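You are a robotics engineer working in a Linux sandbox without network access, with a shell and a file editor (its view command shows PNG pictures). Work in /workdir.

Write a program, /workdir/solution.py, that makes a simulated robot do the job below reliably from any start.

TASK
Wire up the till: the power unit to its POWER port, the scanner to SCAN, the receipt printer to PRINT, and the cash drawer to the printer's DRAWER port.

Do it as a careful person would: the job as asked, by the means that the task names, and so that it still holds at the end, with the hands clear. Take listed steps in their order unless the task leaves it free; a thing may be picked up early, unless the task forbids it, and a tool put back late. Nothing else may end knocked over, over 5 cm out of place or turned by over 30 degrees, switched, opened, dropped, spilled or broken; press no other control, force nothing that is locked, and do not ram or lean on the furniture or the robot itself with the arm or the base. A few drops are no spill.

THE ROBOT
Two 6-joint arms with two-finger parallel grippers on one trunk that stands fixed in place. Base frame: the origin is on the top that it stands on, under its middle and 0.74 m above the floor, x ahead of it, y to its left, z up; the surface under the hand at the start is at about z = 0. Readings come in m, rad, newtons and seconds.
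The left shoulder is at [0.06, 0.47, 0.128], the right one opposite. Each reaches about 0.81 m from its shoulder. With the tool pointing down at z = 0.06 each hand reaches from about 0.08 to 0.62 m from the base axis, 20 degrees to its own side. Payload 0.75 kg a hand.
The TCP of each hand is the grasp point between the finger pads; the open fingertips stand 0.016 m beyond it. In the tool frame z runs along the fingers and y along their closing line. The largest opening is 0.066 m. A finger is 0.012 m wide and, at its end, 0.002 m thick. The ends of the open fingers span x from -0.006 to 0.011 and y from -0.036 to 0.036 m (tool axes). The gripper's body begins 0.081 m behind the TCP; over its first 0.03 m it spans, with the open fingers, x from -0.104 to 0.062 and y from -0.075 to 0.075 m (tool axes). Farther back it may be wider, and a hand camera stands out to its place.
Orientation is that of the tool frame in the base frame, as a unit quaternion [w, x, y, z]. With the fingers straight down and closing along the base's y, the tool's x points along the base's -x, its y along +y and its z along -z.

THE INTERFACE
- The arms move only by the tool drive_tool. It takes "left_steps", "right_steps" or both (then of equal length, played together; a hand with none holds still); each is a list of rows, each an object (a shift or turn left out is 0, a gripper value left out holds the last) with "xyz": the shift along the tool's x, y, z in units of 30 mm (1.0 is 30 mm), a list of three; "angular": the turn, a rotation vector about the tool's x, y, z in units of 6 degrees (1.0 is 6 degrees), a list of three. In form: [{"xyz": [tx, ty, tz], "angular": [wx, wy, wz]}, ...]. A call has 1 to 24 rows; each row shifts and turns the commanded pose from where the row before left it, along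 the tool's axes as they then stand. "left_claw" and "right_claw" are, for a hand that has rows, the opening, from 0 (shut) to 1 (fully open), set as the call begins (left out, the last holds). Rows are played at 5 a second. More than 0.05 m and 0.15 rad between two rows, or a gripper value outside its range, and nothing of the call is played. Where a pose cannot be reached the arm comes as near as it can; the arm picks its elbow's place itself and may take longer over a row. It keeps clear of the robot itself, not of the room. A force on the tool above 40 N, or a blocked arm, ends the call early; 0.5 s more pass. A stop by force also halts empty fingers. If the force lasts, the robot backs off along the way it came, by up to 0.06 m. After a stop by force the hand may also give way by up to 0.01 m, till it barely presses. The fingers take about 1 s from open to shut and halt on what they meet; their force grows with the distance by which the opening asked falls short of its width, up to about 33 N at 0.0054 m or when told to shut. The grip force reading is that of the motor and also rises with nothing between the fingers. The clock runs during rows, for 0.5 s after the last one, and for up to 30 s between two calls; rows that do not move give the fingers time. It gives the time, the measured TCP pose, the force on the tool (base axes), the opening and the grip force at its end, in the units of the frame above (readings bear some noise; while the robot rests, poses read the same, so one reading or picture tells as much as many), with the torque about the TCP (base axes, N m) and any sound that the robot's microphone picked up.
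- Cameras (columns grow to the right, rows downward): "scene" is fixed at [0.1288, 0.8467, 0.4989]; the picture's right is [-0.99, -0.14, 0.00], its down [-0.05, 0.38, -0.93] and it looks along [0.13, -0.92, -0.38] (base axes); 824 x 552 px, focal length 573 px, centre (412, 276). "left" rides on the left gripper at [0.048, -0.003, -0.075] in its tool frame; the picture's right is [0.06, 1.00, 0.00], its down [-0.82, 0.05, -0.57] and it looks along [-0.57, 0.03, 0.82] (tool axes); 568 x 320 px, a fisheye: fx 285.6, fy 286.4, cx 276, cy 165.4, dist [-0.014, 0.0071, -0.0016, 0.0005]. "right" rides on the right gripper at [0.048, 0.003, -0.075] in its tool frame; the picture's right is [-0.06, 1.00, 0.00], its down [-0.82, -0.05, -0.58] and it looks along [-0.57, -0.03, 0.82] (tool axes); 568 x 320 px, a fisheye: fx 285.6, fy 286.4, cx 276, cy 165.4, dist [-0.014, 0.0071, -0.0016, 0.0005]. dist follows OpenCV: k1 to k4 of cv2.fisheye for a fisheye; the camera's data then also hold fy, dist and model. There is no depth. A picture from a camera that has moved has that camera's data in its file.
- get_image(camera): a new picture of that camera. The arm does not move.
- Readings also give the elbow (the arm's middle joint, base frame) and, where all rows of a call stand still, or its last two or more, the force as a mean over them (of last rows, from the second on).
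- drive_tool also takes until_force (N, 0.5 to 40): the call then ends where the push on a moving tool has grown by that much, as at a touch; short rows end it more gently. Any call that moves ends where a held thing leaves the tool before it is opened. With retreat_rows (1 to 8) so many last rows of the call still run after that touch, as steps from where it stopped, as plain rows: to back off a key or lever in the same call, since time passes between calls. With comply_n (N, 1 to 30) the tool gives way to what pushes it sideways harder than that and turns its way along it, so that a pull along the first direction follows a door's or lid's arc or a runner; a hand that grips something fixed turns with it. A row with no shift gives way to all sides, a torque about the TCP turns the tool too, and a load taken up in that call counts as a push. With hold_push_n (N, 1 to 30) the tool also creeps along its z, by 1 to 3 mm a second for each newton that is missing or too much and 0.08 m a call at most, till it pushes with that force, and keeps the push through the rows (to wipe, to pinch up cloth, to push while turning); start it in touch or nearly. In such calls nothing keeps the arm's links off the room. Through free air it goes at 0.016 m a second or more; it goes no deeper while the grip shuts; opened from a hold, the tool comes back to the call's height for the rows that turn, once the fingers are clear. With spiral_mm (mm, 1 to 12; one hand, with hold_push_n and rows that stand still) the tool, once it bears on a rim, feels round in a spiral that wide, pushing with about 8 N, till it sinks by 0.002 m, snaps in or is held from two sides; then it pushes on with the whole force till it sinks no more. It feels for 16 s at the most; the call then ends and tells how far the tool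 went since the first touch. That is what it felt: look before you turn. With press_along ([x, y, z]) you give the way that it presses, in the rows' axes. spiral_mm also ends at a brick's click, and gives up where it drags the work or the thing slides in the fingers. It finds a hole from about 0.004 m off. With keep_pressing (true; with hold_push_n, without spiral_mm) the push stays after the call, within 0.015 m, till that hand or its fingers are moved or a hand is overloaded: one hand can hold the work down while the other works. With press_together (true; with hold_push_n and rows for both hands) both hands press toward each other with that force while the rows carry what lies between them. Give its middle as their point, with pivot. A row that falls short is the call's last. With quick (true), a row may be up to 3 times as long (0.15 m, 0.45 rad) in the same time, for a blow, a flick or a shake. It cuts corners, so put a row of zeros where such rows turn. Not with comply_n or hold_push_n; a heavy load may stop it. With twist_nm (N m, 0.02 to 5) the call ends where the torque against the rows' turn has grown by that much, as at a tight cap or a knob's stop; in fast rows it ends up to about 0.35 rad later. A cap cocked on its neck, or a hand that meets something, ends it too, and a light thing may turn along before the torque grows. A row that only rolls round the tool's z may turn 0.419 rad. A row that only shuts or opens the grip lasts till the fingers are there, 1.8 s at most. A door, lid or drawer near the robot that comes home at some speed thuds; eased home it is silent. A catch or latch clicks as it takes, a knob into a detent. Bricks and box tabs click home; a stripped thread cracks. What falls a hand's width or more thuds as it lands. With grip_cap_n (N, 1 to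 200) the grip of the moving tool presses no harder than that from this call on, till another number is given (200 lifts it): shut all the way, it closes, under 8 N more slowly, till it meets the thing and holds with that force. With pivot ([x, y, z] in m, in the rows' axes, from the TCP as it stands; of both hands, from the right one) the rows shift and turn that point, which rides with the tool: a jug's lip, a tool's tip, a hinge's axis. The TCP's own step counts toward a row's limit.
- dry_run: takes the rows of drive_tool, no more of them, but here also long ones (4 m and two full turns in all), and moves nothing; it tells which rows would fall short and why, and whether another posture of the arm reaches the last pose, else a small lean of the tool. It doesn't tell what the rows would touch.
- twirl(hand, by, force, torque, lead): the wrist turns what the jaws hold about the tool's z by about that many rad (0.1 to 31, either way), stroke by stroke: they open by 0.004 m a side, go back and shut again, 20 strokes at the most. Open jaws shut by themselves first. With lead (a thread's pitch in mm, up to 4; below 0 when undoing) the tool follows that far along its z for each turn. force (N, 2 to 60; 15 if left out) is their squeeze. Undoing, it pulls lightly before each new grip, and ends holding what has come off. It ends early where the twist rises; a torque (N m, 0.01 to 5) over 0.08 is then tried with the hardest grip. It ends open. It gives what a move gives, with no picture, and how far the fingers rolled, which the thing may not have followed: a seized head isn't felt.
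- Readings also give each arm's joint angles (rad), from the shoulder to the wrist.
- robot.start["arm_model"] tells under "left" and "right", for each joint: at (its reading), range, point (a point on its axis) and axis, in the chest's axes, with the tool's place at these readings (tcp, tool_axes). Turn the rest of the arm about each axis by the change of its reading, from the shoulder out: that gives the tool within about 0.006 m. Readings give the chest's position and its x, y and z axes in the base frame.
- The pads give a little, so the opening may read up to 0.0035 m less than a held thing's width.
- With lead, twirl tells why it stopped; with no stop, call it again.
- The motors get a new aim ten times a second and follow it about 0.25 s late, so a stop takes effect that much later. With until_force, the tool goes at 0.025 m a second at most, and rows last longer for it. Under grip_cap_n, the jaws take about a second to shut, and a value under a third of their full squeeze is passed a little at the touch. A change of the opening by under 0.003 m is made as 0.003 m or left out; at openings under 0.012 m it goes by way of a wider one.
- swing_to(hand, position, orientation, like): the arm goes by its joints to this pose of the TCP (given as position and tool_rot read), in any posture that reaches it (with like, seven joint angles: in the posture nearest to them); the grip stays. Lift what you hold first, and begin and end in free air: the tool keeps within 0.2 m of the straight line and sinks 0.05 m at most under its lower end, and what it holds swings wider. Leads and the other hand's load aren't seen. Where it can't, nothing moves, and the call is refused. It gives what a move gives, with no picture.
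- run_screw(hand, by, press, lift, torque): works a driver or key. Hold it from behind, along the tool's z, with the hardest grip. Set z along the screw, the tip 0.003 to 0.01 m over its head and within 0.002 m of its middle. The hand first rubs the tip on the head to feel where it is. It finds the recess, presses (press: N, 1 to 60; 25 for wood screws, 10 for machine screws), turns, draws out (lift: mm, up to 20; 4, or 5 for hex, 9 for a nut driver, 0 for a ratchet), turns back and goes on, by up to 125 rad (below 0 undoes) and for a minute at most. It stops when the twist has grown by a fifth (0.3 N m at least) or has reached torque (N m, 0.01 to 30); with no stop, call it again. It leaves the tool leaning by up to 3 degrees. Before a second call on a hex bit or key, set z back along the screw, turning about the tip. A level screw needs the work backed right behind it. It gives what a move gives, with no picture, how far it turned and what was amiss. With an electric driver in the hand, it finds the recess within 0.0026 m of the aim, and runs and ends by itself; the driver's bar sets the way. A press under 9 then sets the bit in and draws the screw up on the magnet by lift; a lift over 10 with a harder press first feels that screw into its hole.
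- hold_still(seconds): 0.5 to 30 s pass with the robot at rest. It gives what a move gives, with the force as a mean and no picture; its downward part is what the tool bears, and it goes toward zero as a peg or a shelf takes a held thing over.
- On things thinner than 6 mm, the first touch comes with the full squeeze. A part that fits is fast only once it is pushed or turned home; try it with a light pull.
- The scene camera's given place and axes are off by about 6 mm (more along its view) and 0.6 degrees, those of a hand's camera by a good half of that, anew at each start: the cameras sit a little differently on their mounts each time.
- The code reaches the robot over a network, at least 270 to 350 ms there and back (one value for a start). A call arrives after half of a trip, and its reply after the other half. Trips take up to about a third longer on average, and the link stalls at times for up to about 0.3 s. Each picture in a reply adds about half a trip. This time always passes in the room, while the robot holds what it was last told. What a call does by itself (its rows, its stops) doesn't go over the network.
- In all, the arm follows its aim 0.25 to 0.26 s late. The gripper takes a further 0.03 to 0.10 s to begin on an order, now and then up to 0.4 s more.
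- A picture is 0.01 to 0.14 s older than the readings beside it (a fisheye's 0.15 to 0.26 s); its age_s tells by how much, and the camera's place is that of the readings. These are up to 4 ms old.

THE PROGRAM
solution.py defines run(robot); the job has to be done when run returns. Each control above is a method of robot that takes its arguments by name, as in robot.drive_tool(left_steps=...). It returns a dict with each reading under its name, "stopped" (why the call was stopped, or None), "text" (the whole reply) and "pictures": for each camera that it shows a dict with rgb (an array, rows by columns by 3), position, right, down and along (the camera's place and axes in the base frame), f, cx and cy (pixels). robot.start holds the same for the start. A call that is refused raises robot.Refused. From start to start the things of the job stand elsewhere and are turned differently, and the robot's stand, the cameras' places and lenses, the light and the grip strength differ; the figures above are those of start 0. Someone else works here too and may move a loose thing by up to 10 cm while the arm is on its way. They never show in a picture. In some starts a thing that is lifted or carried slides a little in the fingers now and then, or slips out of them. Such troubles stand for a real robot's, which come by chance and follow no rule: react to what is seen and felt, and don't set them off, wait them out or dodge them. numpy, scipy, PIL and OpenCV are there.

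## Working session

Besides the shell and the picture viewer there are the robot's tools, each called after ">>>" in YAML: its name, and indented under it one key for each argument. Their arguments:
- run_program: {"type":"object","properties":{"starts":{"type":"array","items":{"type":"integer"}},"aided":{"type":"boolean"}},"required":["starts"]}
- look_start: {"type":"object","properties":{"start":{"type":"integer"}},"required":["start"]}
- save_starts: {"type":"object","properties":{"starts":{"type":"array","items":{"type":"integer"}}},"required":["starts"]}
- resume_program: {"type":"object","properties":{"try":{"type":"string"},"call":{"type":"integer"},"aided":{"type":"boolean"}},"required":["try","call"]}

Start 0 reads:
time: 0.0
left_position: [0.2643, 0.1183, 0.3369]
left_tool_rot: [-0.004, 0.002, 1.0, 0.008]
left_ft_force: [0.2, 0.0, -0.3]
left_moment: [-0.01, 0.0, -0.01]
left_finger_gap: 0.0661
left_finger_force: 0.1
left_joint angles: [1.045, 0.297, 0.0, 0.792, 0.0, 2.072, 1.04]
left_elbow: [0.133, 0.3451, 0.397]
right_position: [0.2672, -0.1092, 0.3362]
right_tool_rot: [-0.006, -0.004, 1.0, -0.01]
right_ft_force: [-0.2, -0.3, 0.0]
right_moment: [0.0, -0.05, 0.01]
right_finger_gap: 0.0661
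right_finger_force: 0.0
right_joint angles: [1.049, 0.349, 0.0, 0.714, 0.002, 2.101, 1.042]
right_elbow: [0.139, -0.3331, 0.39]
chest position: [0.0001, -0.0, 0.128]
chest axes: [[1.0, 0.0004, 0.0], [-0.0004, 1.0, 0.0], [0.0, 0.0, 1.0]]
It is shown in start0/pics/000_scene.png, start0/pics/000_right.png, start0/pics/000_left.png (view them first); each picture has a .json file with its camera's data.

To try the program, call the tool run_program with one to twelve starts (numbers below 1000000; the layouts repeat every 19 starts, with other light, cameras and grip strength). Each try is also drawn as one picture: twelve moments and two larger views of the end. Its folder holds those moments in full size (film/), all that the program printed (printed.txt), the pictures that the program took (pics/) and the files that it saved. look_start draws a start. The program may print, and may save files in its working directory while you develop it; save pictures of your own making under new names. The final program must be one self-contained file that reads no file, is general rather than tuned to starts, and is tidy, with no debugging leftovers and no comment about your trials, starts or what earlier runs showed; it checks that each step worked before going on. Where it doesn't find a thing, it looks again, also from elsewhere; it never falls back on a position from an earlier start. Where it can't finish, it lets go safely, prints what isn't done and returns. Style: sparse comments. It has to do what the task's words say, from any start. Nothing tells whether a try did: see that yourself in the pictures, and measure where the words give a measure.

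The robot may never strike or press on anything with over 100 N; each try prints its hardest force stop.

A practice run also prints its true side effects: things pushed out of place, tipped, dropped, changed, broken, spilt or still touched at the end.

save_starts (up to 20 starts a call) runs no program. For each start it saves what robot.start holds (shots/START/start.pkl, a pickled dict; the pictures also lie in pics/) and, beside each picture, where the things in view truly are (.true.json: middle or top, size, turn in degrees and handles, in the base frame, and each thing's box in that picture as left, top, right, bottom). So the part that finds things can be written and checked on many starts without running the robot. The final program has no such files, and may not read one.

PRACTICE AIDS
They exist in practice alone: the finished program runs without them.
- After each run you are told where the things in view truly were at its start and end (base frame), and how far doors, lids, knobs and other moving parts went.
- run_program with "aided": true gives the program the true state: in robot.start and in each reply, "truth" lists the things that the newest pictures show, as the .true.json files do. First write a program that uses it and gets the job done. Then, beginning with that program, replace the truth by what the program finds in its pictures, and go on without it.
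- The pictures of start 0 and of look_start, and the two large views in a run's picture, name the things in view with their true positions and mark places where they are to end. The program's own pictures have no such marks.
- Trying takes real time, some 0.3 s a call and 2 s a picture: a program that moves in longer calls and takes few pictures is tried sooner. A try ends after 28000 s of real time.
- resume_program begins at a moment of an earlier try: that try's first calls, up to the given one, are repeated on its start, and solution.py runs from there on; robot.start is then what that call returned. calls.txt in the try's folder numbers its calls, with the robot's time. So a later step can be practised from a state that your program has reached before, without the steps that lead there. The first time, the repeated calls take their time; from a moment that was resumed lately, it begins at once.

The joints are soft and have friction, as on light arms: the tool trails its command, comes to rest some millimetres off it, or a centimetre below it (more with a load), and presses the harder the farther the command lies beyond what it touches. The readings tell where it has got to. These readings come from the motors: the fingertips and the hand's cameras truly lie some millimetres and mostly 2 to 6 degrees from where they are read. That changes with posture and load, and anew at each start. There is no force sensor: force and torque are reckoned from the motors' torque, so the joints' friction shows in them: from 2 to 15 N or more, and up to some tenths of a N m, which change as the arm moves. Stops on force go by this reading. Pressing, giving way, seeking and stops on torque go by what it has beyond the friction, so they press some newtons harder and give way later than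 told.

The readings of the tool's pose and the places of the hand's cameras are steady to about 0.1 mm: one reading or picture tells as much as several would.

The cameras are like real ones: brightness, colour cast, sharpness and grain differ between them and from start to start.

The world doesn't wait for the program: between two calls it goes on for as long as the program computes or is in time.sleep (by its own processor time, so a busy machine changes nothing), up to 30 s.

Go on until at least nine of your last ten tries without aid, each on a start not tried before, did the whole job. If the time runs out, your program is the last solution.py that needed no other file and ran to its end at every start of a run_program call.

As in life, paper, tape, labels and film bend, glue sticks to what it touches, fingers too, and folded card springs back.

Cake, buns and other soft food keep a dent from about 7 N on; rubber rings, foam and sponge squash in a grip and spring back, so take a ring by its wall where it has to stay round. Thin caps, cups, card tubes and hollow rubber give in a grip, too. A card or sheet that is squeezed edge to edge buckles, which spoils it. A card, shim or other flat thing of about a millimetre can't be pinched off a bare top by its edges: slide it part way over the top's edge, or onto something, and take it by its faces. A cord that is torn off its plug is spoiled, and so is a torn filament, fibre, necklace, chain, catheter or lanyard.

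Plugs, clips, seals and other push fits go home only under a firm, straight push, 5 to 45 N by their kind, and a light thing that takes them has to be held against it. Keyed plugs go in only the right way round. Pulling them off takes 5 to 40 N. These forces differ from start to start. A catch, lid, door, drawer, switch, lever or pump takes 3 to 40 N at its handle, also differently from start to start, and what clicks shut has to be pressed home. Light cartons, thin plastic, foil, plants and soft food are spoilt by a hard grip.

```bash
cd /workdir; ls -laR . | head -50; cat start0/pics/*.json; nproc; free -g; python3 -c "import cv2, numpy, scipy; print(cv2.__version__, numpy.__version__, scipy.__version__)"; pip list 2>/dev/null
```

```text
.:
total 16
drwxr-xr-x  4 agent agent 4096 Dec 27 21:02 .
drwxr-xr-x 22 root  root  4096 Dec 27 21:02 ..
drwxr-xr-x  2 agent agent 4096 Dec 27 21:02 pics
drwxr-xr-x  3 agent agent 4096 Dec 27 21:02 start0

./pics:
total 8
drwxr-xr-x 2 agent agent 4096 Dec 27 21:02 .
drwxr-xr-x 4 agent agent 4096 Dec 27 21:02 ..

./start0:
total 12
drwxr-xr-x 3 agent agent 4096 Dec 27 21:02 .
drwxr-xr-x 4 agent agent 4096 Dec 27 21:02 ..
drwxr-xr-x 2 agent agent 4096 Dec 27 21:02 pics

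./start0/pics:
total 1056
drwxr-xr-x 2 agent agent   4096 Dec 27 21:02 .
drwxr-xr-x 3 agent agent   4096 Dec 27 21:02 ..
-rw-r--r-- 1 agent agent    273 Jan  1  1970 000_left.json
-rw-r--r-- 1 agent agent 275470 Jan  1  1970 000_left.png
-rw-r--r-- 1 agent agent    275 Jan  1  1970 000_right.json
-rw-r--r-- 1 agent agent 248446 Jan  1  1970 000_right.png
-rw-r--r-- 1 agent agent    198 Jan  1  1970 000_scene.json
-rw-r--r-- 1 agent agent 529168 Jan  1  1970 000_scene.png
{"position": [0.2163, 0.1151, 0.411], "right": [-0.0554, 0.9983, 0.0158], "down": [0.8219, 0.0366, 0.5685], "along": [0.5669, 0.0445, -0.8225], "f": 285.6, "cx": 276.0, "cy": 165.4, "fy": 286.4, "dist": [-0.014, 0.0071, -0.0016, 0.0005], "model": "fisheye", "age_s": 0.202}{"position": [0.2203, -0.1059, 0.412], "right": [0.0534, 0.9983, -0.0202], "down": [0.8229, -0.0326, 0.5672], "along": [0.5657, -0.047, -0.8233], "f": 285.6, "cx": 276.0, "cy": 165.4, "fy": 286.4, "dist": [-0.014, 0.0071, -0.0016, 0.0005], "model": "fisheye", "age_s": 0.235}{"position": [0.1288, 0.8467, 0.4989], "right": [-0.9899, -0.1418, 0.0], "down": [-0.0539, 0.376, -0.9251], "along": [0.1312, -0.9157, -0.3798], "f": 572.8, "cx": 412.0, "cy": 276.0, "age_s": 0.094}2
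               total        used        free      shared  buff/cache   available
Mem:               3           0           3           0           0           3
Swap:              0           0           0
4.12.0 2.3.5 1.16.1
```

View /workdir/start0/pics/000_scene.png

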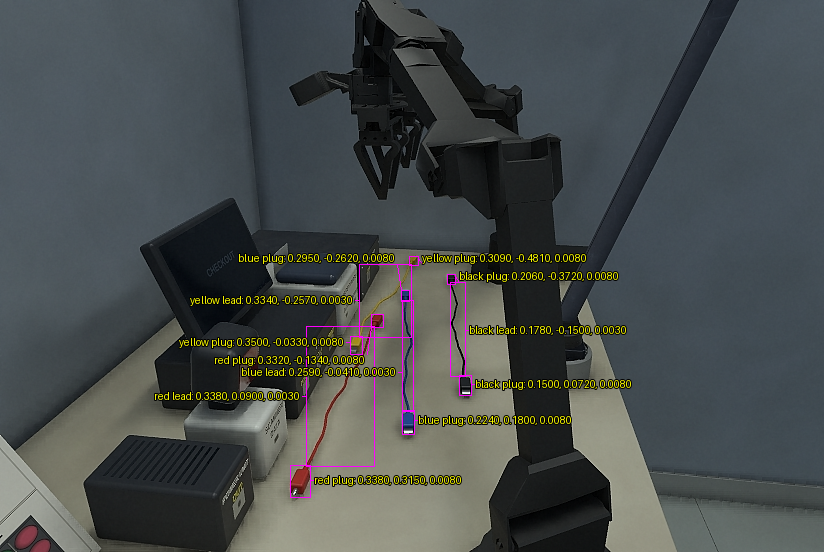

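View /workdir/start0/pics/000_right.png

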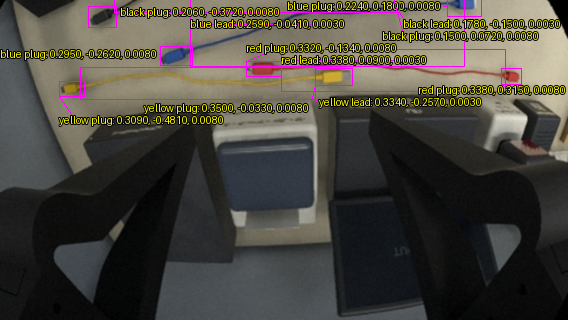

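View /workdir/start0/pics/000_left.png

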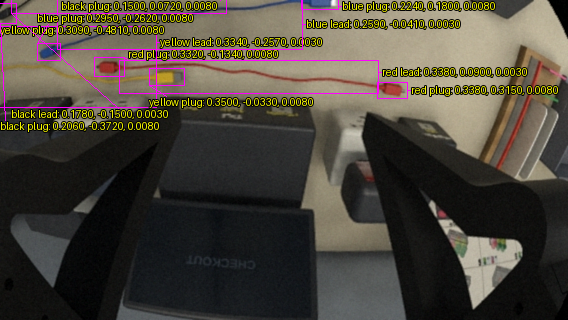

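>>> save_starts:
  starts: [0,1,2,3,4,5,6,7,8,9,10,11,12,13,14,15,16,17,18]

```text
shots/0: start.pkl, pics/000_scene.true.json, pics/000_right.true.json, pics/000_left.true.json
shots/1: start.pkl, pics/000_scene.true.json, pics/000_right.true.json, pics/000_left.true.json
shots/2: start.pkl, pics/000_scene.true.json, pics/000_right.true.json, pics/000_left.true.json
shots/3: start.pkl, pics/000_scene.true.json, pics/000_right.true.json, pics/000_left.true.json
shots/4: start.pkl, pics/000_scene.true.json, pics/000_right.true.json, pics/000_left.true.json
shots/5: start.pkl, pics/000_scene.true.json, pics/000_right.true.json, pics/000_left.true.json
shots/6: start.pkl, pics/000_scene.true.json, pics/000_right.true.json, pics/000_left.true.json
shots/7: start.pkl, pics/000_scene.true.json, pics/000_right.true.json, pics/000_left.true.json
shots/8: start.pkl, pics/000_scene.true.json, pics/000_right.true.json, pics/000_left.true.json
shots/9: start.pkl, pics/000_scene.true.json, pics/000_right.true.json, pics/000_left.true.json
shots/10: start.pkl, pics/000_scene.true.json, pics/000_right.true.json, pics/000_left.true.json
shots/11: start.pkl, pics/000_scene.true.json, pics/000_right.true.json, pics/000_left.true.json
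shots/12: start.pkl, pics/000_scene.true.json, pics/000_right.true.json, pics/000_left.true.json
shots/13: start.pkl, pics/000_scene.true.json, pics/000_right.true.json, pics/000_left.true.json
shots/14: start.pkl, pics/000_scene.true.json, pics/000_right.true.json, pics/000_left.true.json
shots/15: start.pkl, pics/000_scene.true.json, pics/000_right.true.json, pics/000_left.true.json
shots/16: start.pkl, pics/000_scene.true.json, pics/000_right.true.json, pics/000_left.true.json
shots/17: start.pkl, pics/000_scene.true.json, pics/000_right.true.json, pics/000_left.true.json
shots/18: start.pkl, pics/000_scene.true.json, pics/000_right.true.json, pics/000_left.true.json
```

>>> look_start:
  start: 1

```text
time: 0.0
left_position: [0.2561, 0.1355, 0.3368]
left_tool_rot: [-0.005, 0.002, 1.0, 0.009]
left_ft_force: [0.5, 0.7, 0.3]
left_moment: [0.05, 0.01, -0.04]
left_finger_gap: 0.066
left_finger_force: 0.1
left_joint angles: [1.04, 0.206, 0.0, 0.927, 0.0, 2.028, 1.037]
left_elbow: [0.1209, 0.3668, 0.4088]
right_position: [0.2638, -0.1186, 0.3363]
right_tool_rot: [-0.005, -0.004, 1.0, -0.009]
right_ft_force: [0.0, 0.1, 0.1]
right_moment: [0.02, 0.01, 0.02]
right_finger_gap: 0.066
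right_finger_force: 0.2
right_joint angles: [1.045, 0.295, 0.0, 0.796, 0.0, 2.072, 1.038]
right_elbow: [0.132, -0.3449, 0.398]
chest position: [0.0, 0.0001, 0.1279]
chest axes: [[1.0, 0.0, 0.0], [0.0, 1.0, 0.0], [0.0, 0.0, 1.0]]
pictures: runs/002_start1/pics/000_scene.png, runs/002_start1/pics/000_right.png, runs/002_start1/pics/000_left.png
```

```bash
cd /workdir; ls -R shots/0; for f in shots/0/pics/*.true.json; do echo $f; cat $f; echo; done; python3 -c "
import pickle
d=pickle.load(open('shots/0/start.pkl','rb'))
for k,v in d.items():
    if k=='pictures':
        for c,p in v.items(): print(c,{a:(b if a!='rgb' else b.shape) for a,b in p.items()})
    else: print(k,':',v)
"
```

```text
shots/0:
pics
start.pkl

shots/0/pics:
000_left.json
000_left.png
000_left.true.json
000_right.json
000_right.png
000_right.true.json
000_scene.json
000_scene.png
000_scene.true.json
shots/0/pics/000_left.true.json
{"time_s": 0.0, "things": [{"name": "red lead", "centre": [0.338, 0.09, 0.003], "corners": [[0.338, 0.291, 0.008], [0.334, -0.111, 0.008], [0.334, -0.111, 0.008], [0.338, 0.291, 0.008]], "top_z": 0.008, "box": [119, 60, 378, 93]}, {"name": "red plug", "centre": [0.338, 0.315, 0.008], "size": [0.017, 0.015, 0.05], "yaw": 0.0, "tilt": 90, "foot_top_z": [0.0, 0.015], "box": [377, 82, 407, 98]}, {"name": "red plug", "centre": [0.332, -0.134, 0.008], "size": [0.017, 0.015, 0.05], "yaw": 176.0, "tilt": 90, "foot_top_z": [0.0, 0.015], "box": [94, 57, 124, 76]}, {"name": "yellow lead", "centre": [0.334, -0.257, 0.003], "corners": [[0.311, -0.456, 0.008], [0.311, -0.456, 0.008], [0.351, -0.058, 0.008], [0.351, -0.058, 0.008]], "top_z": 0.008, "box": [-15, 26, 156, 107]}, {"name": "yellow plug", "centre": [0.35, -0.033, 0.008], "size": [0.017, 0.015, 0.054], "yaw": 3.0, "tilt": 90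, "foot_top_z": [0.0, 0.015], "box": [149, 68, 184, 85]}, {"name": "yellow plug", "centre": [0.309, -0.481, 0.008], "size": [0.017, 0.015, 0.054], "yaw": 175.0, "tilt": 90, "foot_top_z": [0.0, 0.015], "box": [-25, 61, -6, 79]}, {"name": "blue lead", "centre": [0.259, -0.041, 0.003], "corners": [[0.228, 0.157, 0.008], [0.292, -0.24, 0.008], [0.292, -0.24, 0.008], [0.228, 0.157, 0.008]], "top_z": 0.008, "box": [57, -1, 302, 49]}, {"name": "blue plug", "centre": [0.224, 0.18, 0.008], "size": [0.017, 0.015, 0.05], "yaw": 9.0, "tilt": 90, "foot_top_z": [0.0, 0.015], "box": [301, -6, 338, 9]}, {"name": "blue plug", "centre": [0.295, -0.262, 0.008], "size": [0.017, 0.015, 0.05], "yaw": -171.0, "tilt": 90, "foot_top_z": [0.0, 0.015], "box": [37, 43, 60, 60]}, {"name": "black lead", "centre": [0.178, -0.15, 0.003], "corners": [[0.153, 0.049, 0.008], [0.203, -0.35, 0.008], [0.203, -0.35, 0.008], [0.153, 0.049, 0.008]], "top_z": 0.008, "box": [11, -59, 226, 13]}, {"name": "black plug", "centre": [0.15, 0.072, 0.008], "size": [0.017, 0.015, 0.05], "yaw": 7.0, "tilt": 90, "foot_top_z": [0.0, 0.015], "box": [224, -65, 264, -50]}, {"name": "black plug", "centre": [0.206, -0.372, 0.008], "size": [0.017, 0.015, 0.05], "yaw": -173.0, "tilt": 90, "foot_top_z": [0.0, 0.015], "box": [-5, 3, 16, 23]}]}
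shots/0/pics/000_right.true.json
{"time_s": 0.0, "things": [{"name": "red lead", "centre": [0.338, 0.09, 0.003], "corners": [[0.338, 0.291, 0.008], [0.334, -0.111, 0.008], [0.334, -0.111, 0.008], [0.338, 0.291, 0.008]], "top_z": 0.008, "box": [281, 49, 505, 91]}, {"name": "red plug", "centre": [0.338, 0.315, 0.008], "size": [0.017, 0.015, 0.05], "yaw": 0.0, "tilt": 90, "foot_top_z": [0.0, 0.015], "box": [501, 68, 521, 84]}, {"name": "red plug", "centre": [0.332, -0.134, 0.008], "size": [0.017, 0.015, 0.05], "yaw": 176.0, "tilt": 90, "foot_top_z": [0.0, 0.015], "box": [246, 61, 281, 76]}, {"name": "yellow lead", "centre": [0.334, -0.257, 0.003], "corners": [[0.311, -0.456, 0.008], [0.311, -0.456, 0.008], [0.351, -0.058, 0.008], [0.351, -0.058, 0.008]], "top_z": 0.008, "box": [80, 67, 315, 99]}, {"name": "yellow plug", "centre": [0.35, -0.033, 0.008], "size": [0.017, 0.015, 0.054], "yaw": 3.0, "tilt": 90, "foot_top_z": [0.0, 0.015], "box": [315, 68, 352, 85]}, {"name": "yellow plug", "centre": [0.309, -0.481, 0.008], "size": [0.017, 0.015, 0.054], "yaw": 175.0, "tilt": 90, "foot_top_z": [0.0, 0.015], "box": [59, 81, 84, 96]}, {"name": "blue lead", "centre": [0.259, -0.041, 0.003], "corners": [[0.228, 0.157, 0.008], [0.292, -0.24, 0.008], [0.292, -0.24, 0.008], [0.228, 0.157, 0.008]], "top_z": 0.008, "box": [190, -16, 464, 66]}, {"name": "blue plug", "centre": [0.224, 0.18, 0.008], "size": [0.017, 0.015, 0.05], "yaw": 9.0, "tilt": 90, "foot_top_z": [0.0, 0.015], "box": [447, -8, 481, 16]}, {"name": "blue plug", "centre": [0.295, -0.262, 0.008], "size": [0.017, 0.015, 0.05], "yaw": -171.0, "tilt": 90, "foot_top_z": [0.0, 0.015], "box": [160, 46, 192, 65]}, {"name": "black lead", "centre": [0.178, -0.15, 0.003], "corners": [[0.153, 0.049, 0.008], [0.203, -0.35, 0.008], [0.203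, -0.35, 0.008], [0.153, 0.049, 0.008]], "top_z": 0.008, "box": [114, -56, 399, 12]}, {"name": "black plug", "centre": [0.15, 0.072, 0.008], "size": [0.017, 0.015, 0.05], "yaw": 7.0, "tilt": 90, "foot_top_z": [0.0, 0.015], "box": [382, -67, 422, -42]}, {"name": "black plug", "centre": [0.206, -0.372, 0.008], "size": [0.017, 0.015, 0.05], "yaw": -173.0, "tilt": 90, "foot_top_z": [0.0, 0.015], "box": [88, 6, 116, 27]}]}
shots/0/pics/000_scene.true.json
{"time_s": 0.0, "things": [{"name": "red lead", "centre": [0.338, 0.09, 0.003], "corners": [[0.338, 0.291, 0.008], [0.334, -0.111, 0.008], [0.334, -0.111, 0.008], [0.338, 0.291, 0.008]], "top_z": 0.008, "box": [306, 326, 374, 466]}, {"name": "red plug", "centre": [0.338, 0.315, 0.008], "size": [0.017, 0.015, 0.05], "yaw": 0.0, "tilt": 90, "foot_top_z": [0.0, 0.015], "box": [290, 465, 310, 497]}, {"name": "red plug", "centre": [0.332, -0.134, 0.008], "size": [0.017, 0.015, 0.05], "yaw": 176.0, "tilt": 90, "foot_top_z": [0.0, 0.015], "box": [371, 314, 383, 327]}, {"name": "yellow lead", "centre": [0.334, -0.257, 0.003], "corners": [[0.311, -0.456, 0.008], [0.311, -0.456, 0.008], [0.351, -0.058, 0.008], [0.351, -0.058, 0.008]], "top_z": 0.008, "box": [359, 264, 411, 337]}, {"name": "yellow plug", "centre": [0.35, -0.033, 0.008], "size": [0.017, 0.015, 0.054], "yaw": 3.0, "tilt": 90, "foot_top_z": [0.0, 0.015], "box": [350, 336, 362, 354]}, {"name": "yellow plug", "centre": [0.309, -0.481, 0.008], "size": [0.017, 0.015, 0.054], "yaw": 175.0, "tilt": 90, "foot_top_z": [0.0, 0.015], "box": [409, 256, 418, 265]}, {"name": "blue lead", "centre": [0.259, -0.041, 0.003], "corners": [[0.228, 0.157, 0.008], [0.292, -0.24, 0.008], [0.292, -0.24, 0.008], [0.228, 0.157, 0.008]], "top_z": 0.008, "box": [402, 300, 413, 411]}, {"name": "blue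 plug", "centre": [0.224, 0.18, 0.008], "size": [0.017, 0.015, 0.05], "yaw": 9.0, "tilt": 90, "foot_top_z": [0.0, 0.015], "box": [402, 410, 414, 434]}, {"name": "blue plug", "centre": [0.295, -0.262, 0.008], "size": [0.017, 0.015, 0.05], "yaw": -171.0, "tilt": 90, "foot_top_z": [0.0, 0.015], "box": [401, 290, 409, 301]}, {"name": "black lead", "centre": [0.178, -0.15, 0.003], "corners": [[0.153, 0.049, 0.008], [0.203, -0.35, 0.008], [0.203, -0.35, 0.008], [0.153, 0.049, 0.008]], "top_z": 0.008, "box": [450, 282, 465, 376]}, {"name": "black plug", "centre": [0.15, 0.072, 0.008], "size": [0.017, 0.015, 0.05], "yaw": 7.0, "tilt": 90, "foot_top_z": [0.0, 0.015], "box": [459, 375, 471, 395]}, {"name": "black plug", "centre": [0.206, -0.372, 0.008], "size": [0.017, 0.015, 0.05], "yaw": -173.0, "tilt": 90, "foot_top_z": [0.0, 0.015], "box": [447, 274, 455, 284]}]}
stopped : None
text : time: 0.0
left_position: [0.2643, 0.1183, 0.3369]
left_tool_rot: [-0.004, 0.002, 1.0, 0.008]
left_ft_force: [0.2, 0.0, -0.3]
left_moment: [-0.01, 0.0, -0.01]
left_finger_gap: 0.0661
left_finger_force: 0.1
left_joint angles: [1.045, 0.297, 0.0, 0.792, 0.0, 2.072, 1.04]
left_elbow: [0.133, 0.3451, 0.397]
right_position: [0.2672, -0.1092, 0.3362]
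right_tool_rot: [-0.006, -0.004, 1.0, -0.01]
right_ft_force: [-0.2, -0.3, 0.0]
right_moment: [0.0, -0.05, 0.01]
right_finger_gap: 0.0661
right_finger_force: 0.0
right_joint angles: [1.049, 0.349, 0.0, 0.714, 0.002, 2.101, 1.042]
right_elbow: [0.139, -0.3331, 0.39]
chest position: [0.0001, -0.0, 0.128]
chest axes: [[1.0, 0.0004, 0.0], [-0.0004, 1.0, 0.0], [0.0, 0.0, 1.0]]
time : 0.0
left_position : [0.2643, 0.1183, 0.3369]
left_tool_rot : [-0.004, 0.002, 1.0, 0.008]
left_ft_force : [0.2, 0.0, -0.3]
left_moment : [-0.01, 0.0, -0.01]
left_finger_gap : 0.0661
left_finger_force : 0.1
left_joint angles : [1.045, 0.297, 0.0, 0.792, 0.0, 2.072, 1.04]
left_elbow : [0.133, 0.3451, 0.397]
right_position : [0.2672, -0.1092, 0.3362]
right_tool_rot : [-0.006, -0.004, 1.0, -0.01]
right_ft_force : [-0.2, -0.3, 0.0]
right_moment : [0.0, -0.05, 0.01]
right_finger_gap : 0.0661
right_finger_force : 0.0
right_joint angles : [1.049, 0.349, 0.0, 0.714, 0.002, 2.101, 1.042]
right_elbow : [0.139, -0.3331, 0.39]
chest position : [0.0001, -0.0, 0.128]
chest axes : [[1.0, 0.0004, 0.0], [-0.0004, 1.0, 0.0], [0.0, 0.0, 1.0]]
scene {'position': array([0.1288, 0.8467, 0.4989]), 'right': array([-0.9899, -0.1418,  0.    ]), 'down': array([-0.0539,  0.376 , -0.9251]), 'along': array([ 0.1312, -0.9157, -0.3798]), 'f': 572.8, 'cx': 412.0, 'cy': 276.0, 'age_s': 0.094, 'rgb': (552, 824, 3)}
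right {'position': array([ 0.2203, -0.1059,  0.412 ]), 'right': array([ 0.0534,  0.9983, -0.0202]), 'down': array([ 0.8229, -0.0326,  0.5672]), 'along': array([ 0.5657, -0.047 , -0.8233]), 'f': 285.6, 'cx': 276.0, 'cy': 165.4, 'fy': 286.4, 'dist': array([-0.014 ,  0.0071, -0.0016,  0.0005]), 'model': 'fisheye', 'age_s': 0.235, 'rgb': (320, 568, 3)}
left {'position': array([0.2163, 0.1151, 0.411 ]), 'right': array([-0.0554,  0.9983,  0.0158]), 'down': array([0.8219, 0.0366, 0.5685]), 'along': array([ 0.5669,  0.0445, -0.8225]), 'f': 285.6, 'cx': 276.0, 'cy': 165.4, 'fy': 286.4, 'dist': array([-0.014 ,  0.0071, -0.0016,  0.0005]), 'model': 'fisheye', 'age_s': 0.202, 'rgb': (320, 568, 3)}
arm_model : {'left': {'at': [1.04475, 0.29706, 0.0, 0.79168, 0.0007, 2.07223, 1.03987], 'range': [[-3.05433, 3.05433], [-1.81514, 1.22173], [0.0, 0.0], [0.03491, 3.10669], [-3.05433, 3.05433], [-1.8326, 2.19911], [-3.05433, 3.05433]], 'point': [[0.06, 0.47, -0.048], [0.06, 0.47, 0.0], [0.06, 0.47, 0.0], [0.1327, 0.3448, 0.2695], [0.2217, 0.1916, 0.3622], [0.2662, 0.1149, 0.4085], [0.2651, 0.1167, 0.3038]], 'axis': [[0.0, 0.0, -1.0], [0.8648, 0.5022, 0.0], [0.0, 0.0, 0.0], [0.8648, 0.5022, 0.0], [-0.445, 0.7662, -0.4636], [0.8649, 0.5019, -0.0006], [0.0102, -0.0165, 0.9998]], 'slides': [False, False, False, False, False, False, False], 'tcp': [0.2642, 0.1182, 0.2088], 'tool_axes': [[-0.9999, 0.0042, 0.0095], [0.0044, 0.9999, 0.0165], [-0.0094, 0.0165, -0.9998]]}, 'right': {'at': [1.04894, 0.34819, 0.0, 0.71349, 0.0014, 2.1019, 1.04249], 'range': [[-3.05433, 3.05433], [-1.81514, 1.22173], [0.0, 0.0], [0.03491, 3.10669], [-3.05433, 3.05433], [-1.8326, 2.19911], [-3.05433, 3.05433]], 'point': [[0.06, -0.47, -0.048], [0.06, -0.47, 0.0], [0.06, -0.47, 0.0], [0.1389, -0.3327, 0.2617], [0.226, -0.1813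, 0.3592], [0.2695, -0.1056, 0.4079], [0.2682, -0.1076, 0.3032]], 'axis': [[0.0, 0.0, 1.0], [-0.8669, 0.4985, 0.0], [0.0, 0.0, 0.0], [-0.8669, 0.4985, 0.0], [0.4353, 0.757, 0.4874], [-0.8673, 0.4979, 0.0013], [-0.0121, -0.0185, -0.9998]], 'slides': [False, False, False, False, False, False, False], 'tcp': [0.2672, -0.1093, 0.2082], 'tool_axes': [[-0.9999, -0.0063, 0.0114], [-0.0065, 0.9998, -0.0184], [-0.0113, -0.0185, -0.9998]]}}
```

View /workdir/runs/002_start1/pics/000_scene.png

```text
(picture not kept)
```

```bash
cd /workdir; mkdir -p dev view; cat > dev/mont.py <<'E'
import pickle, cv2, numpy as np, json
for g,ss in enumerate([range(0,6),range(6,12),range(12,19)]):
    ims=[]
    for s in ss:
        d=pickle.load(open(f'shots/{s}/start.pkl','rb'))
        im=d['pictures']['scene']['rgb'][...,::-1].copy()
        im=cv2.resize(im,(824,552))
        cv2.putText(im,str(s),(10,30),0,1,(0,255,255),2)
        ims.append(im)
    while len(ims)%2: ims.append(ims[0]*0)
    cv2.imwrite(f'view/m{g}.jpg',np.vstack([np.hstack(ims[i:i+2]) for i in range(0,len(ims),2)]))
for s in range(19):
    d=pickle.load(open(f'shots/{s}/start.pkl','rb'))
    p=d['pictures']['scene']
    print(s,p['position'],p['f'],p['rgb'].shape,d['left_position'],d['right_position'],d['pictures']['left']['f'],d['pictures']['left']['rgb'].shape)
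    T={}
    for c in ['scene','left','right']:
        for t in json.load(open(f'shots/{s}/pics/000_{c}.true.json'))['things']:
            if 'plug' in t['name']: T[(t['name'],tuple(t['centre']))]=t
    print('   ',' | '.join(f"{t['name'][:3]} {t['centre'][0]:.3f},{t['centre'][1]:.3f} {t['yaw']:.0f} L{t['size'][2]}" for t in T.values()))
E
python3 dev/mont.py
```

```text
0 [0.1288 0.8467 0.4989] 572.8 (552, 824, 3) [0.2643, 0.1183, 0.3369] [0.2672, -0.1092, 0.3362] 285.6 (320, 568, 3)
    red 0.338,0.315 0 L0.05 | red 0.332,-0.134 176 L0.05 | yel 0.350,-0.033 3 L0.054 | yel 0.309,-0.481 175 L0.054 | blu 0.224,0.180 9 L0.05 | blu 0.295,-0.262 -171 L0.05 | bla 0.150,0.072 7 L0.05 | bla 0.206,-0.372 -173 L0.05
1 [0.4637 0.7872 1.2082] 758.3 (552, 824, 3) [0.2561, 0.1355, 0.3368] [0.2638, -0.1186, 0.3363] 285.6 (320, 568, 3)
    red 0.344,0.287 -3 L0.05 | red 0.318,-0.161 177 L0.05 | yel 0.339,-0.025 -4 L0.054 | yel 0.304,-0.475 176 L0.054 | blu 0.259,0.368 -15 L0.05 | blu 0.145,-0.066 165 L0.05 | bla 0.171,0.113 10 L0.05 | bla 0.236,-0.331 -172 L0.05
2 [0.447  0.62   0.9569] 579.5 (552, 824, 3) [0.2666, 0.1135, 0.3362] [0.2585, -0.1303, 0.3364] 285.6 (320, 568, 3)
    red 0.347,0.445 -3 L0.05 | red 0.324,-0.003 177 L0.05 | yel 0.276,0.164 -4 L0.054 | yel 0.230,-0.286 174 L0.054 | blu 0.216,0.328 2 L0.05 | blu 0.226,-0.120 -180 L0.05 | bla 0.229,0.081 30 L0.05 | bla 0.340,-0.348 -169 L0.05
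3 [-0.383   0.4989  0.7746] 758.3 (552, 824, 3) [0.2646, 0.1177, 0.3372] [0.2601, -0.1276, 0.3367] 285.6 (320, 568, 3)
    red 0.255,0.284 -5 L0.05 | red 0.216,-0.163 175 L0.05 | yel 0.163,0.139 -2 L0.054 | yel 0.145,-0.312 178 L0.054 | blu 0.153,0.329 -12 L0.05 | blu 0.082,-0.112 174 L0.05 | bla 0.075,0.104 -8 L0.05 | bla 0.012,-0.340 172 L0.05
4 [-0.2083  0.7811  1.1819] 758.3 (552, 824, 3) [0.3005, 0.4693, 0.3321] [0.2879, -0.2068, 0.3367] 285.6 (320, 568, 3)
    red 0.334,0.402 0 L0.05 | red 0.336,-0.047 -180 L0.05 | yel 0.271,0.045 -3 L0.054 | yel 0.246,-0.406 177 L0.054 | blu 0.272,0.183 9 L0.05 | blu 0.339,-0.260 -171 L0.05 | bla 0.161,0.195 -11 L0.05 | bla 0.076,-0.245 169 L0.05
5 [0.2145 1.0715 0.8852] 758.3 (552, 824, 3) [0.2625, 0.1228, 0.3366] [0.3001, -0.4699, 0.324] 285.6 (320, 568, 3)
    red 0.276,0.322 6 L0.05 | red 0.324,-0.124 -174 L0.05 | yel 0.128,0.062 9 L0.054 | yel 0.237,-0.376 -166 L0.054 | blu 0.248,0.239 -5 L0.05 | blu 0.210,-0.207 175 L0.05 | bla 0.191,0.178 2 L0.05 | bla 0.169,-0.261 -168 L0.05
6 [0.4351 0.6691 0.8728] 642.6 (552, 824, 3) [0.2722, 0.0999, 0.336] [0.2633, -0.1198, 0.3367] 285.6 (320, 568, 3)
    red 0.217,0.399 15 L0.05 | red 0.332,-0.034 -165 L0.05 | yel 0.249,0.026 -6 L0.054 | yel 0.202,-0.423 174 L0.054 | blu 0.254,0.233 -5 L0.05 | blu 0.190,-0.211 165 L0.05 | bla 0.147,0.214 -5 L0.05 | bla 0.109,-0.232 175 L0.05
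7 [-0.354   0.6829  1.107 ] 758.3 (552, 824, 3) [0.2692, 0.1082, 0.3364] [0.2654, -0.1143, 0.3362] 285.6 (320, 568, 3)
    red 0.305,0.349 -1 L0.05 | red 0.308,-0.098 -174 L0.05 | yel 0.273,-0.006 3 L0.054 | yel 0.316,-0.456 -175 L0.054 | blu 0.245,0.280 0 L0.05 | blu 0.246,-0.168 -180 L0.05 | bla 0.190,0.105 2 L0.05 | bla 0.202,-0.343 -178 L0.05
8 [0.3762 1.2845 1.2837] 758.3 (552, 824, 3) [0.2531, 0.1415, 0.3368] [0.3005, -0.4698, 0.324] 285.6 (320, 568, 3)
    red 0.311,0.371 5 L0.05 | red 0.349,-0.076 -175 L0.05 | yel 0.280,0.057 2 L0.054 | yel 0.294,-0.395 -178 L0.054 | blu 0.203,0.243 12 L0.05 | blu 0.297,-0.195 -168 L0.05 | bla 0.179,0.114 2 L0.05 | bla 0.191,-0.334 -178 L0.05
9 [-0.2289  0.6768  0.7333] 685.0 (552, 824, 3) [0.2655, 0.1164, 0.3367] [0.271, -0.1003, 0.3363] 285.6 (320, 568, 3)
    red 0.206,0.418 10 L0.05 | red 0.282,-0.024 -170 L0.05 | yel 0.187,0.011 18 L0.054 | yel 0.259,-0.434 -178 L0.054 | blu 0.218,0.235 5 L0.05 | blu 0.267,-0.211 -173 L0.05 | bla 0.209,0.105 8 L0.05 | bla 0.273,-0.338 -170 L0.05
10 [-0.0865  0.4534  0.9528] 636.2 (552, 824, 3) [0.3084, 0.1753, 0.3371] [0.3002, -0.4691, 0.3241] 285.6 (320, 568, 3)
    red 0.306,0.288 4 L0.05 | red 0.340,-0.160 -176 L0.05 | yel 0.289,0.150 -5 L0.054 | yel 0.246,-0.300 175 L0.054 | blu 0.147,0.230 11 L0.05 | blu 0.236,-0.209 -169 L0.05 | bla 0.050,0.196 15 L0.05 | bla 0.168,-0.236 -165 L0.05
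11 [-0.3684  0.5749  1.1637] 758.3 (552, 824, 3) [0.261, 0.1256, 0.3367] [0.2692, -0.1051, 0.3362] 285.6 (320, 568, 3)
    red 0.341,0.386 -3 L0.05 | red 0.320,-0.062 177 L0.05 | yel 0.288,0.109 7 L0.054 | yel 0.289,-0.333 -166 L0.054 | blu 0.288,0.312 -16 L0.05 | blu 0.161,-0.117 163 L0.05 | bla 0.216,0.227 20 L0.05 | bla 0.302,-0.212 -177 L0.05
12 [0.2374 1.3964 1.1331] 758.3 (552, 824, 3) [0.2602, 0.1283, 0.3363] [0.263, -0.1197, 0.3366] 285.6 (320, 568, 3)
    red 0.323,0.264 4 L0.05 | red 0.354,-0.183 -178 L0.05 | yel 0.327,0.009 0 L0.054 | yel 0.352,-0.443 -177 L0.054 | blu 0.249,0.343 -3 L0.05 | blu 0.229,-0.105 177 L0.05 | bla 0.164,0.147 2 L0.05 | bla 0.179,-0.300 -178 L0.05
13 [ 0.4395 -0.1562  1.1304] 737.4 (552, 824, 3) [0.2675, 0.1109, 0.3365] [0.2734, -0.0927, 0.3363] 285.6 (320, 568, 3)
    red 0.350,0.386 -8 L0.05 | red 0.300,-0.061 171 L0.05 | yel 0.305,0.095 -15 L0.054 | yel 0.251,-0.352 -179 L0.054 | blu 0.257,0.316 7 L0.05 | blu 0.312,-0.128 -174 L0.05 | bla 0.245,0.064 6 L0.05 | bla 0.301,-0.380 -173 L0.05
14 [0.3831 1.0446 1.0456] 758.3 (552, 824, 3) [0.2712, 0.1026, 0.3368] [0.2615, -0.1227, 0.3364] 285.6 (320, 568, 3)
    red 0.314,0.452 -1 L0.05 | red 0.308,0.003 173 L0.05 | yel 0.251,0.046 -1 L0.054 | yel 0.243,-0.406 179 L0.054 | blu 0.266,0.323 10 L0.05 | blu 0.348,-0.118 -169 L0.05 | bla 0.145,0.197 -7 L0.05 | bla 0.092,-0.248 173 L0.05
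15 [0.0367 0.8589 0.3735] 626.4 (552, 824, 3) [0.2669, 0.1125, 0.3367] [0.2734, -0.0934, 0.3362] 285.6 (320, 568, 3)
    red 0.308,0.280 5 L0.05 | red 0.349,-0.167 -175 L0.05 | yel 0.260,0.043 9 L0.054 | yel 0.322,-0.405 -172 L0.054 | blu 0.270,0.263 -5 L0.05 | blu 0.232,-0.183 175 L0.05 | bla 0.240,0.148 21 L0.05 | bla 0.324,-0.291 -172 L0.05
16 [0.4533 0.7168 0.8569] 600.2 (552, 824, 3) [0.2752, 0.0912, 0.3359] [0.2654, -0.1141, 0.3363] 285.6 (320, 568, 3)
    red 0.278,0.449 10 L0.05 | red 0.353,0.007 -170 L0.05 | yel 0.286,0.128 -4 L0.054 | yel 0.256,-0.323 176 L0.054 | blu 0.276,0.224 -5 L0.05 | blu 0.238,-0.222 175 L0.05 | bla 0.136,0.166 4 L0.05 | bla 0.167,-0.281 -176 L0.05
17 [0.4525 0.7705 1.2385] 758.3 (552, 824, 3) [0.2604, 0.1268, 0.3369] [0.2595, -0.1269, 0.3367] 285.6 (320, 568, 3)
    red 0.310,0.352 3 L0.05 | red 0.330,-0.096 -177 L0.05 | yel 0.264,-0.040 12 L0.054 | yel 0.357,-0.482 -168 L0.054 | blu 0.166,0.315 7 L0.05 | blu 0.223,-0.129 -173 L0.05 | bla 0.163,0.147 7 L0.05 | bla 0.220,-0.297 -173 L0.05
18 [0.2007 0.6658 0.8673] 633.7 (552, 824, 3) [0.2616, 0.1246, 0.3365] [0.2633, -0.1196, 0.3367] 285.6 (320, 568, 3)
    red 0.287,0.311 -6 L0.05 | red 0.354,-0.129 -176 L0.05 | yel 0.358,-0.033 1 L0.054 | yel 0.364,-0.485 -179 L0.054 | blu 0.347,0.317 0 L0.05 | blu 0.310,-0.124 -171 L0.05 | bla 0.346,0.093 -6 L0.05 | bla 0.294,-0.353 172 L0.05
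```

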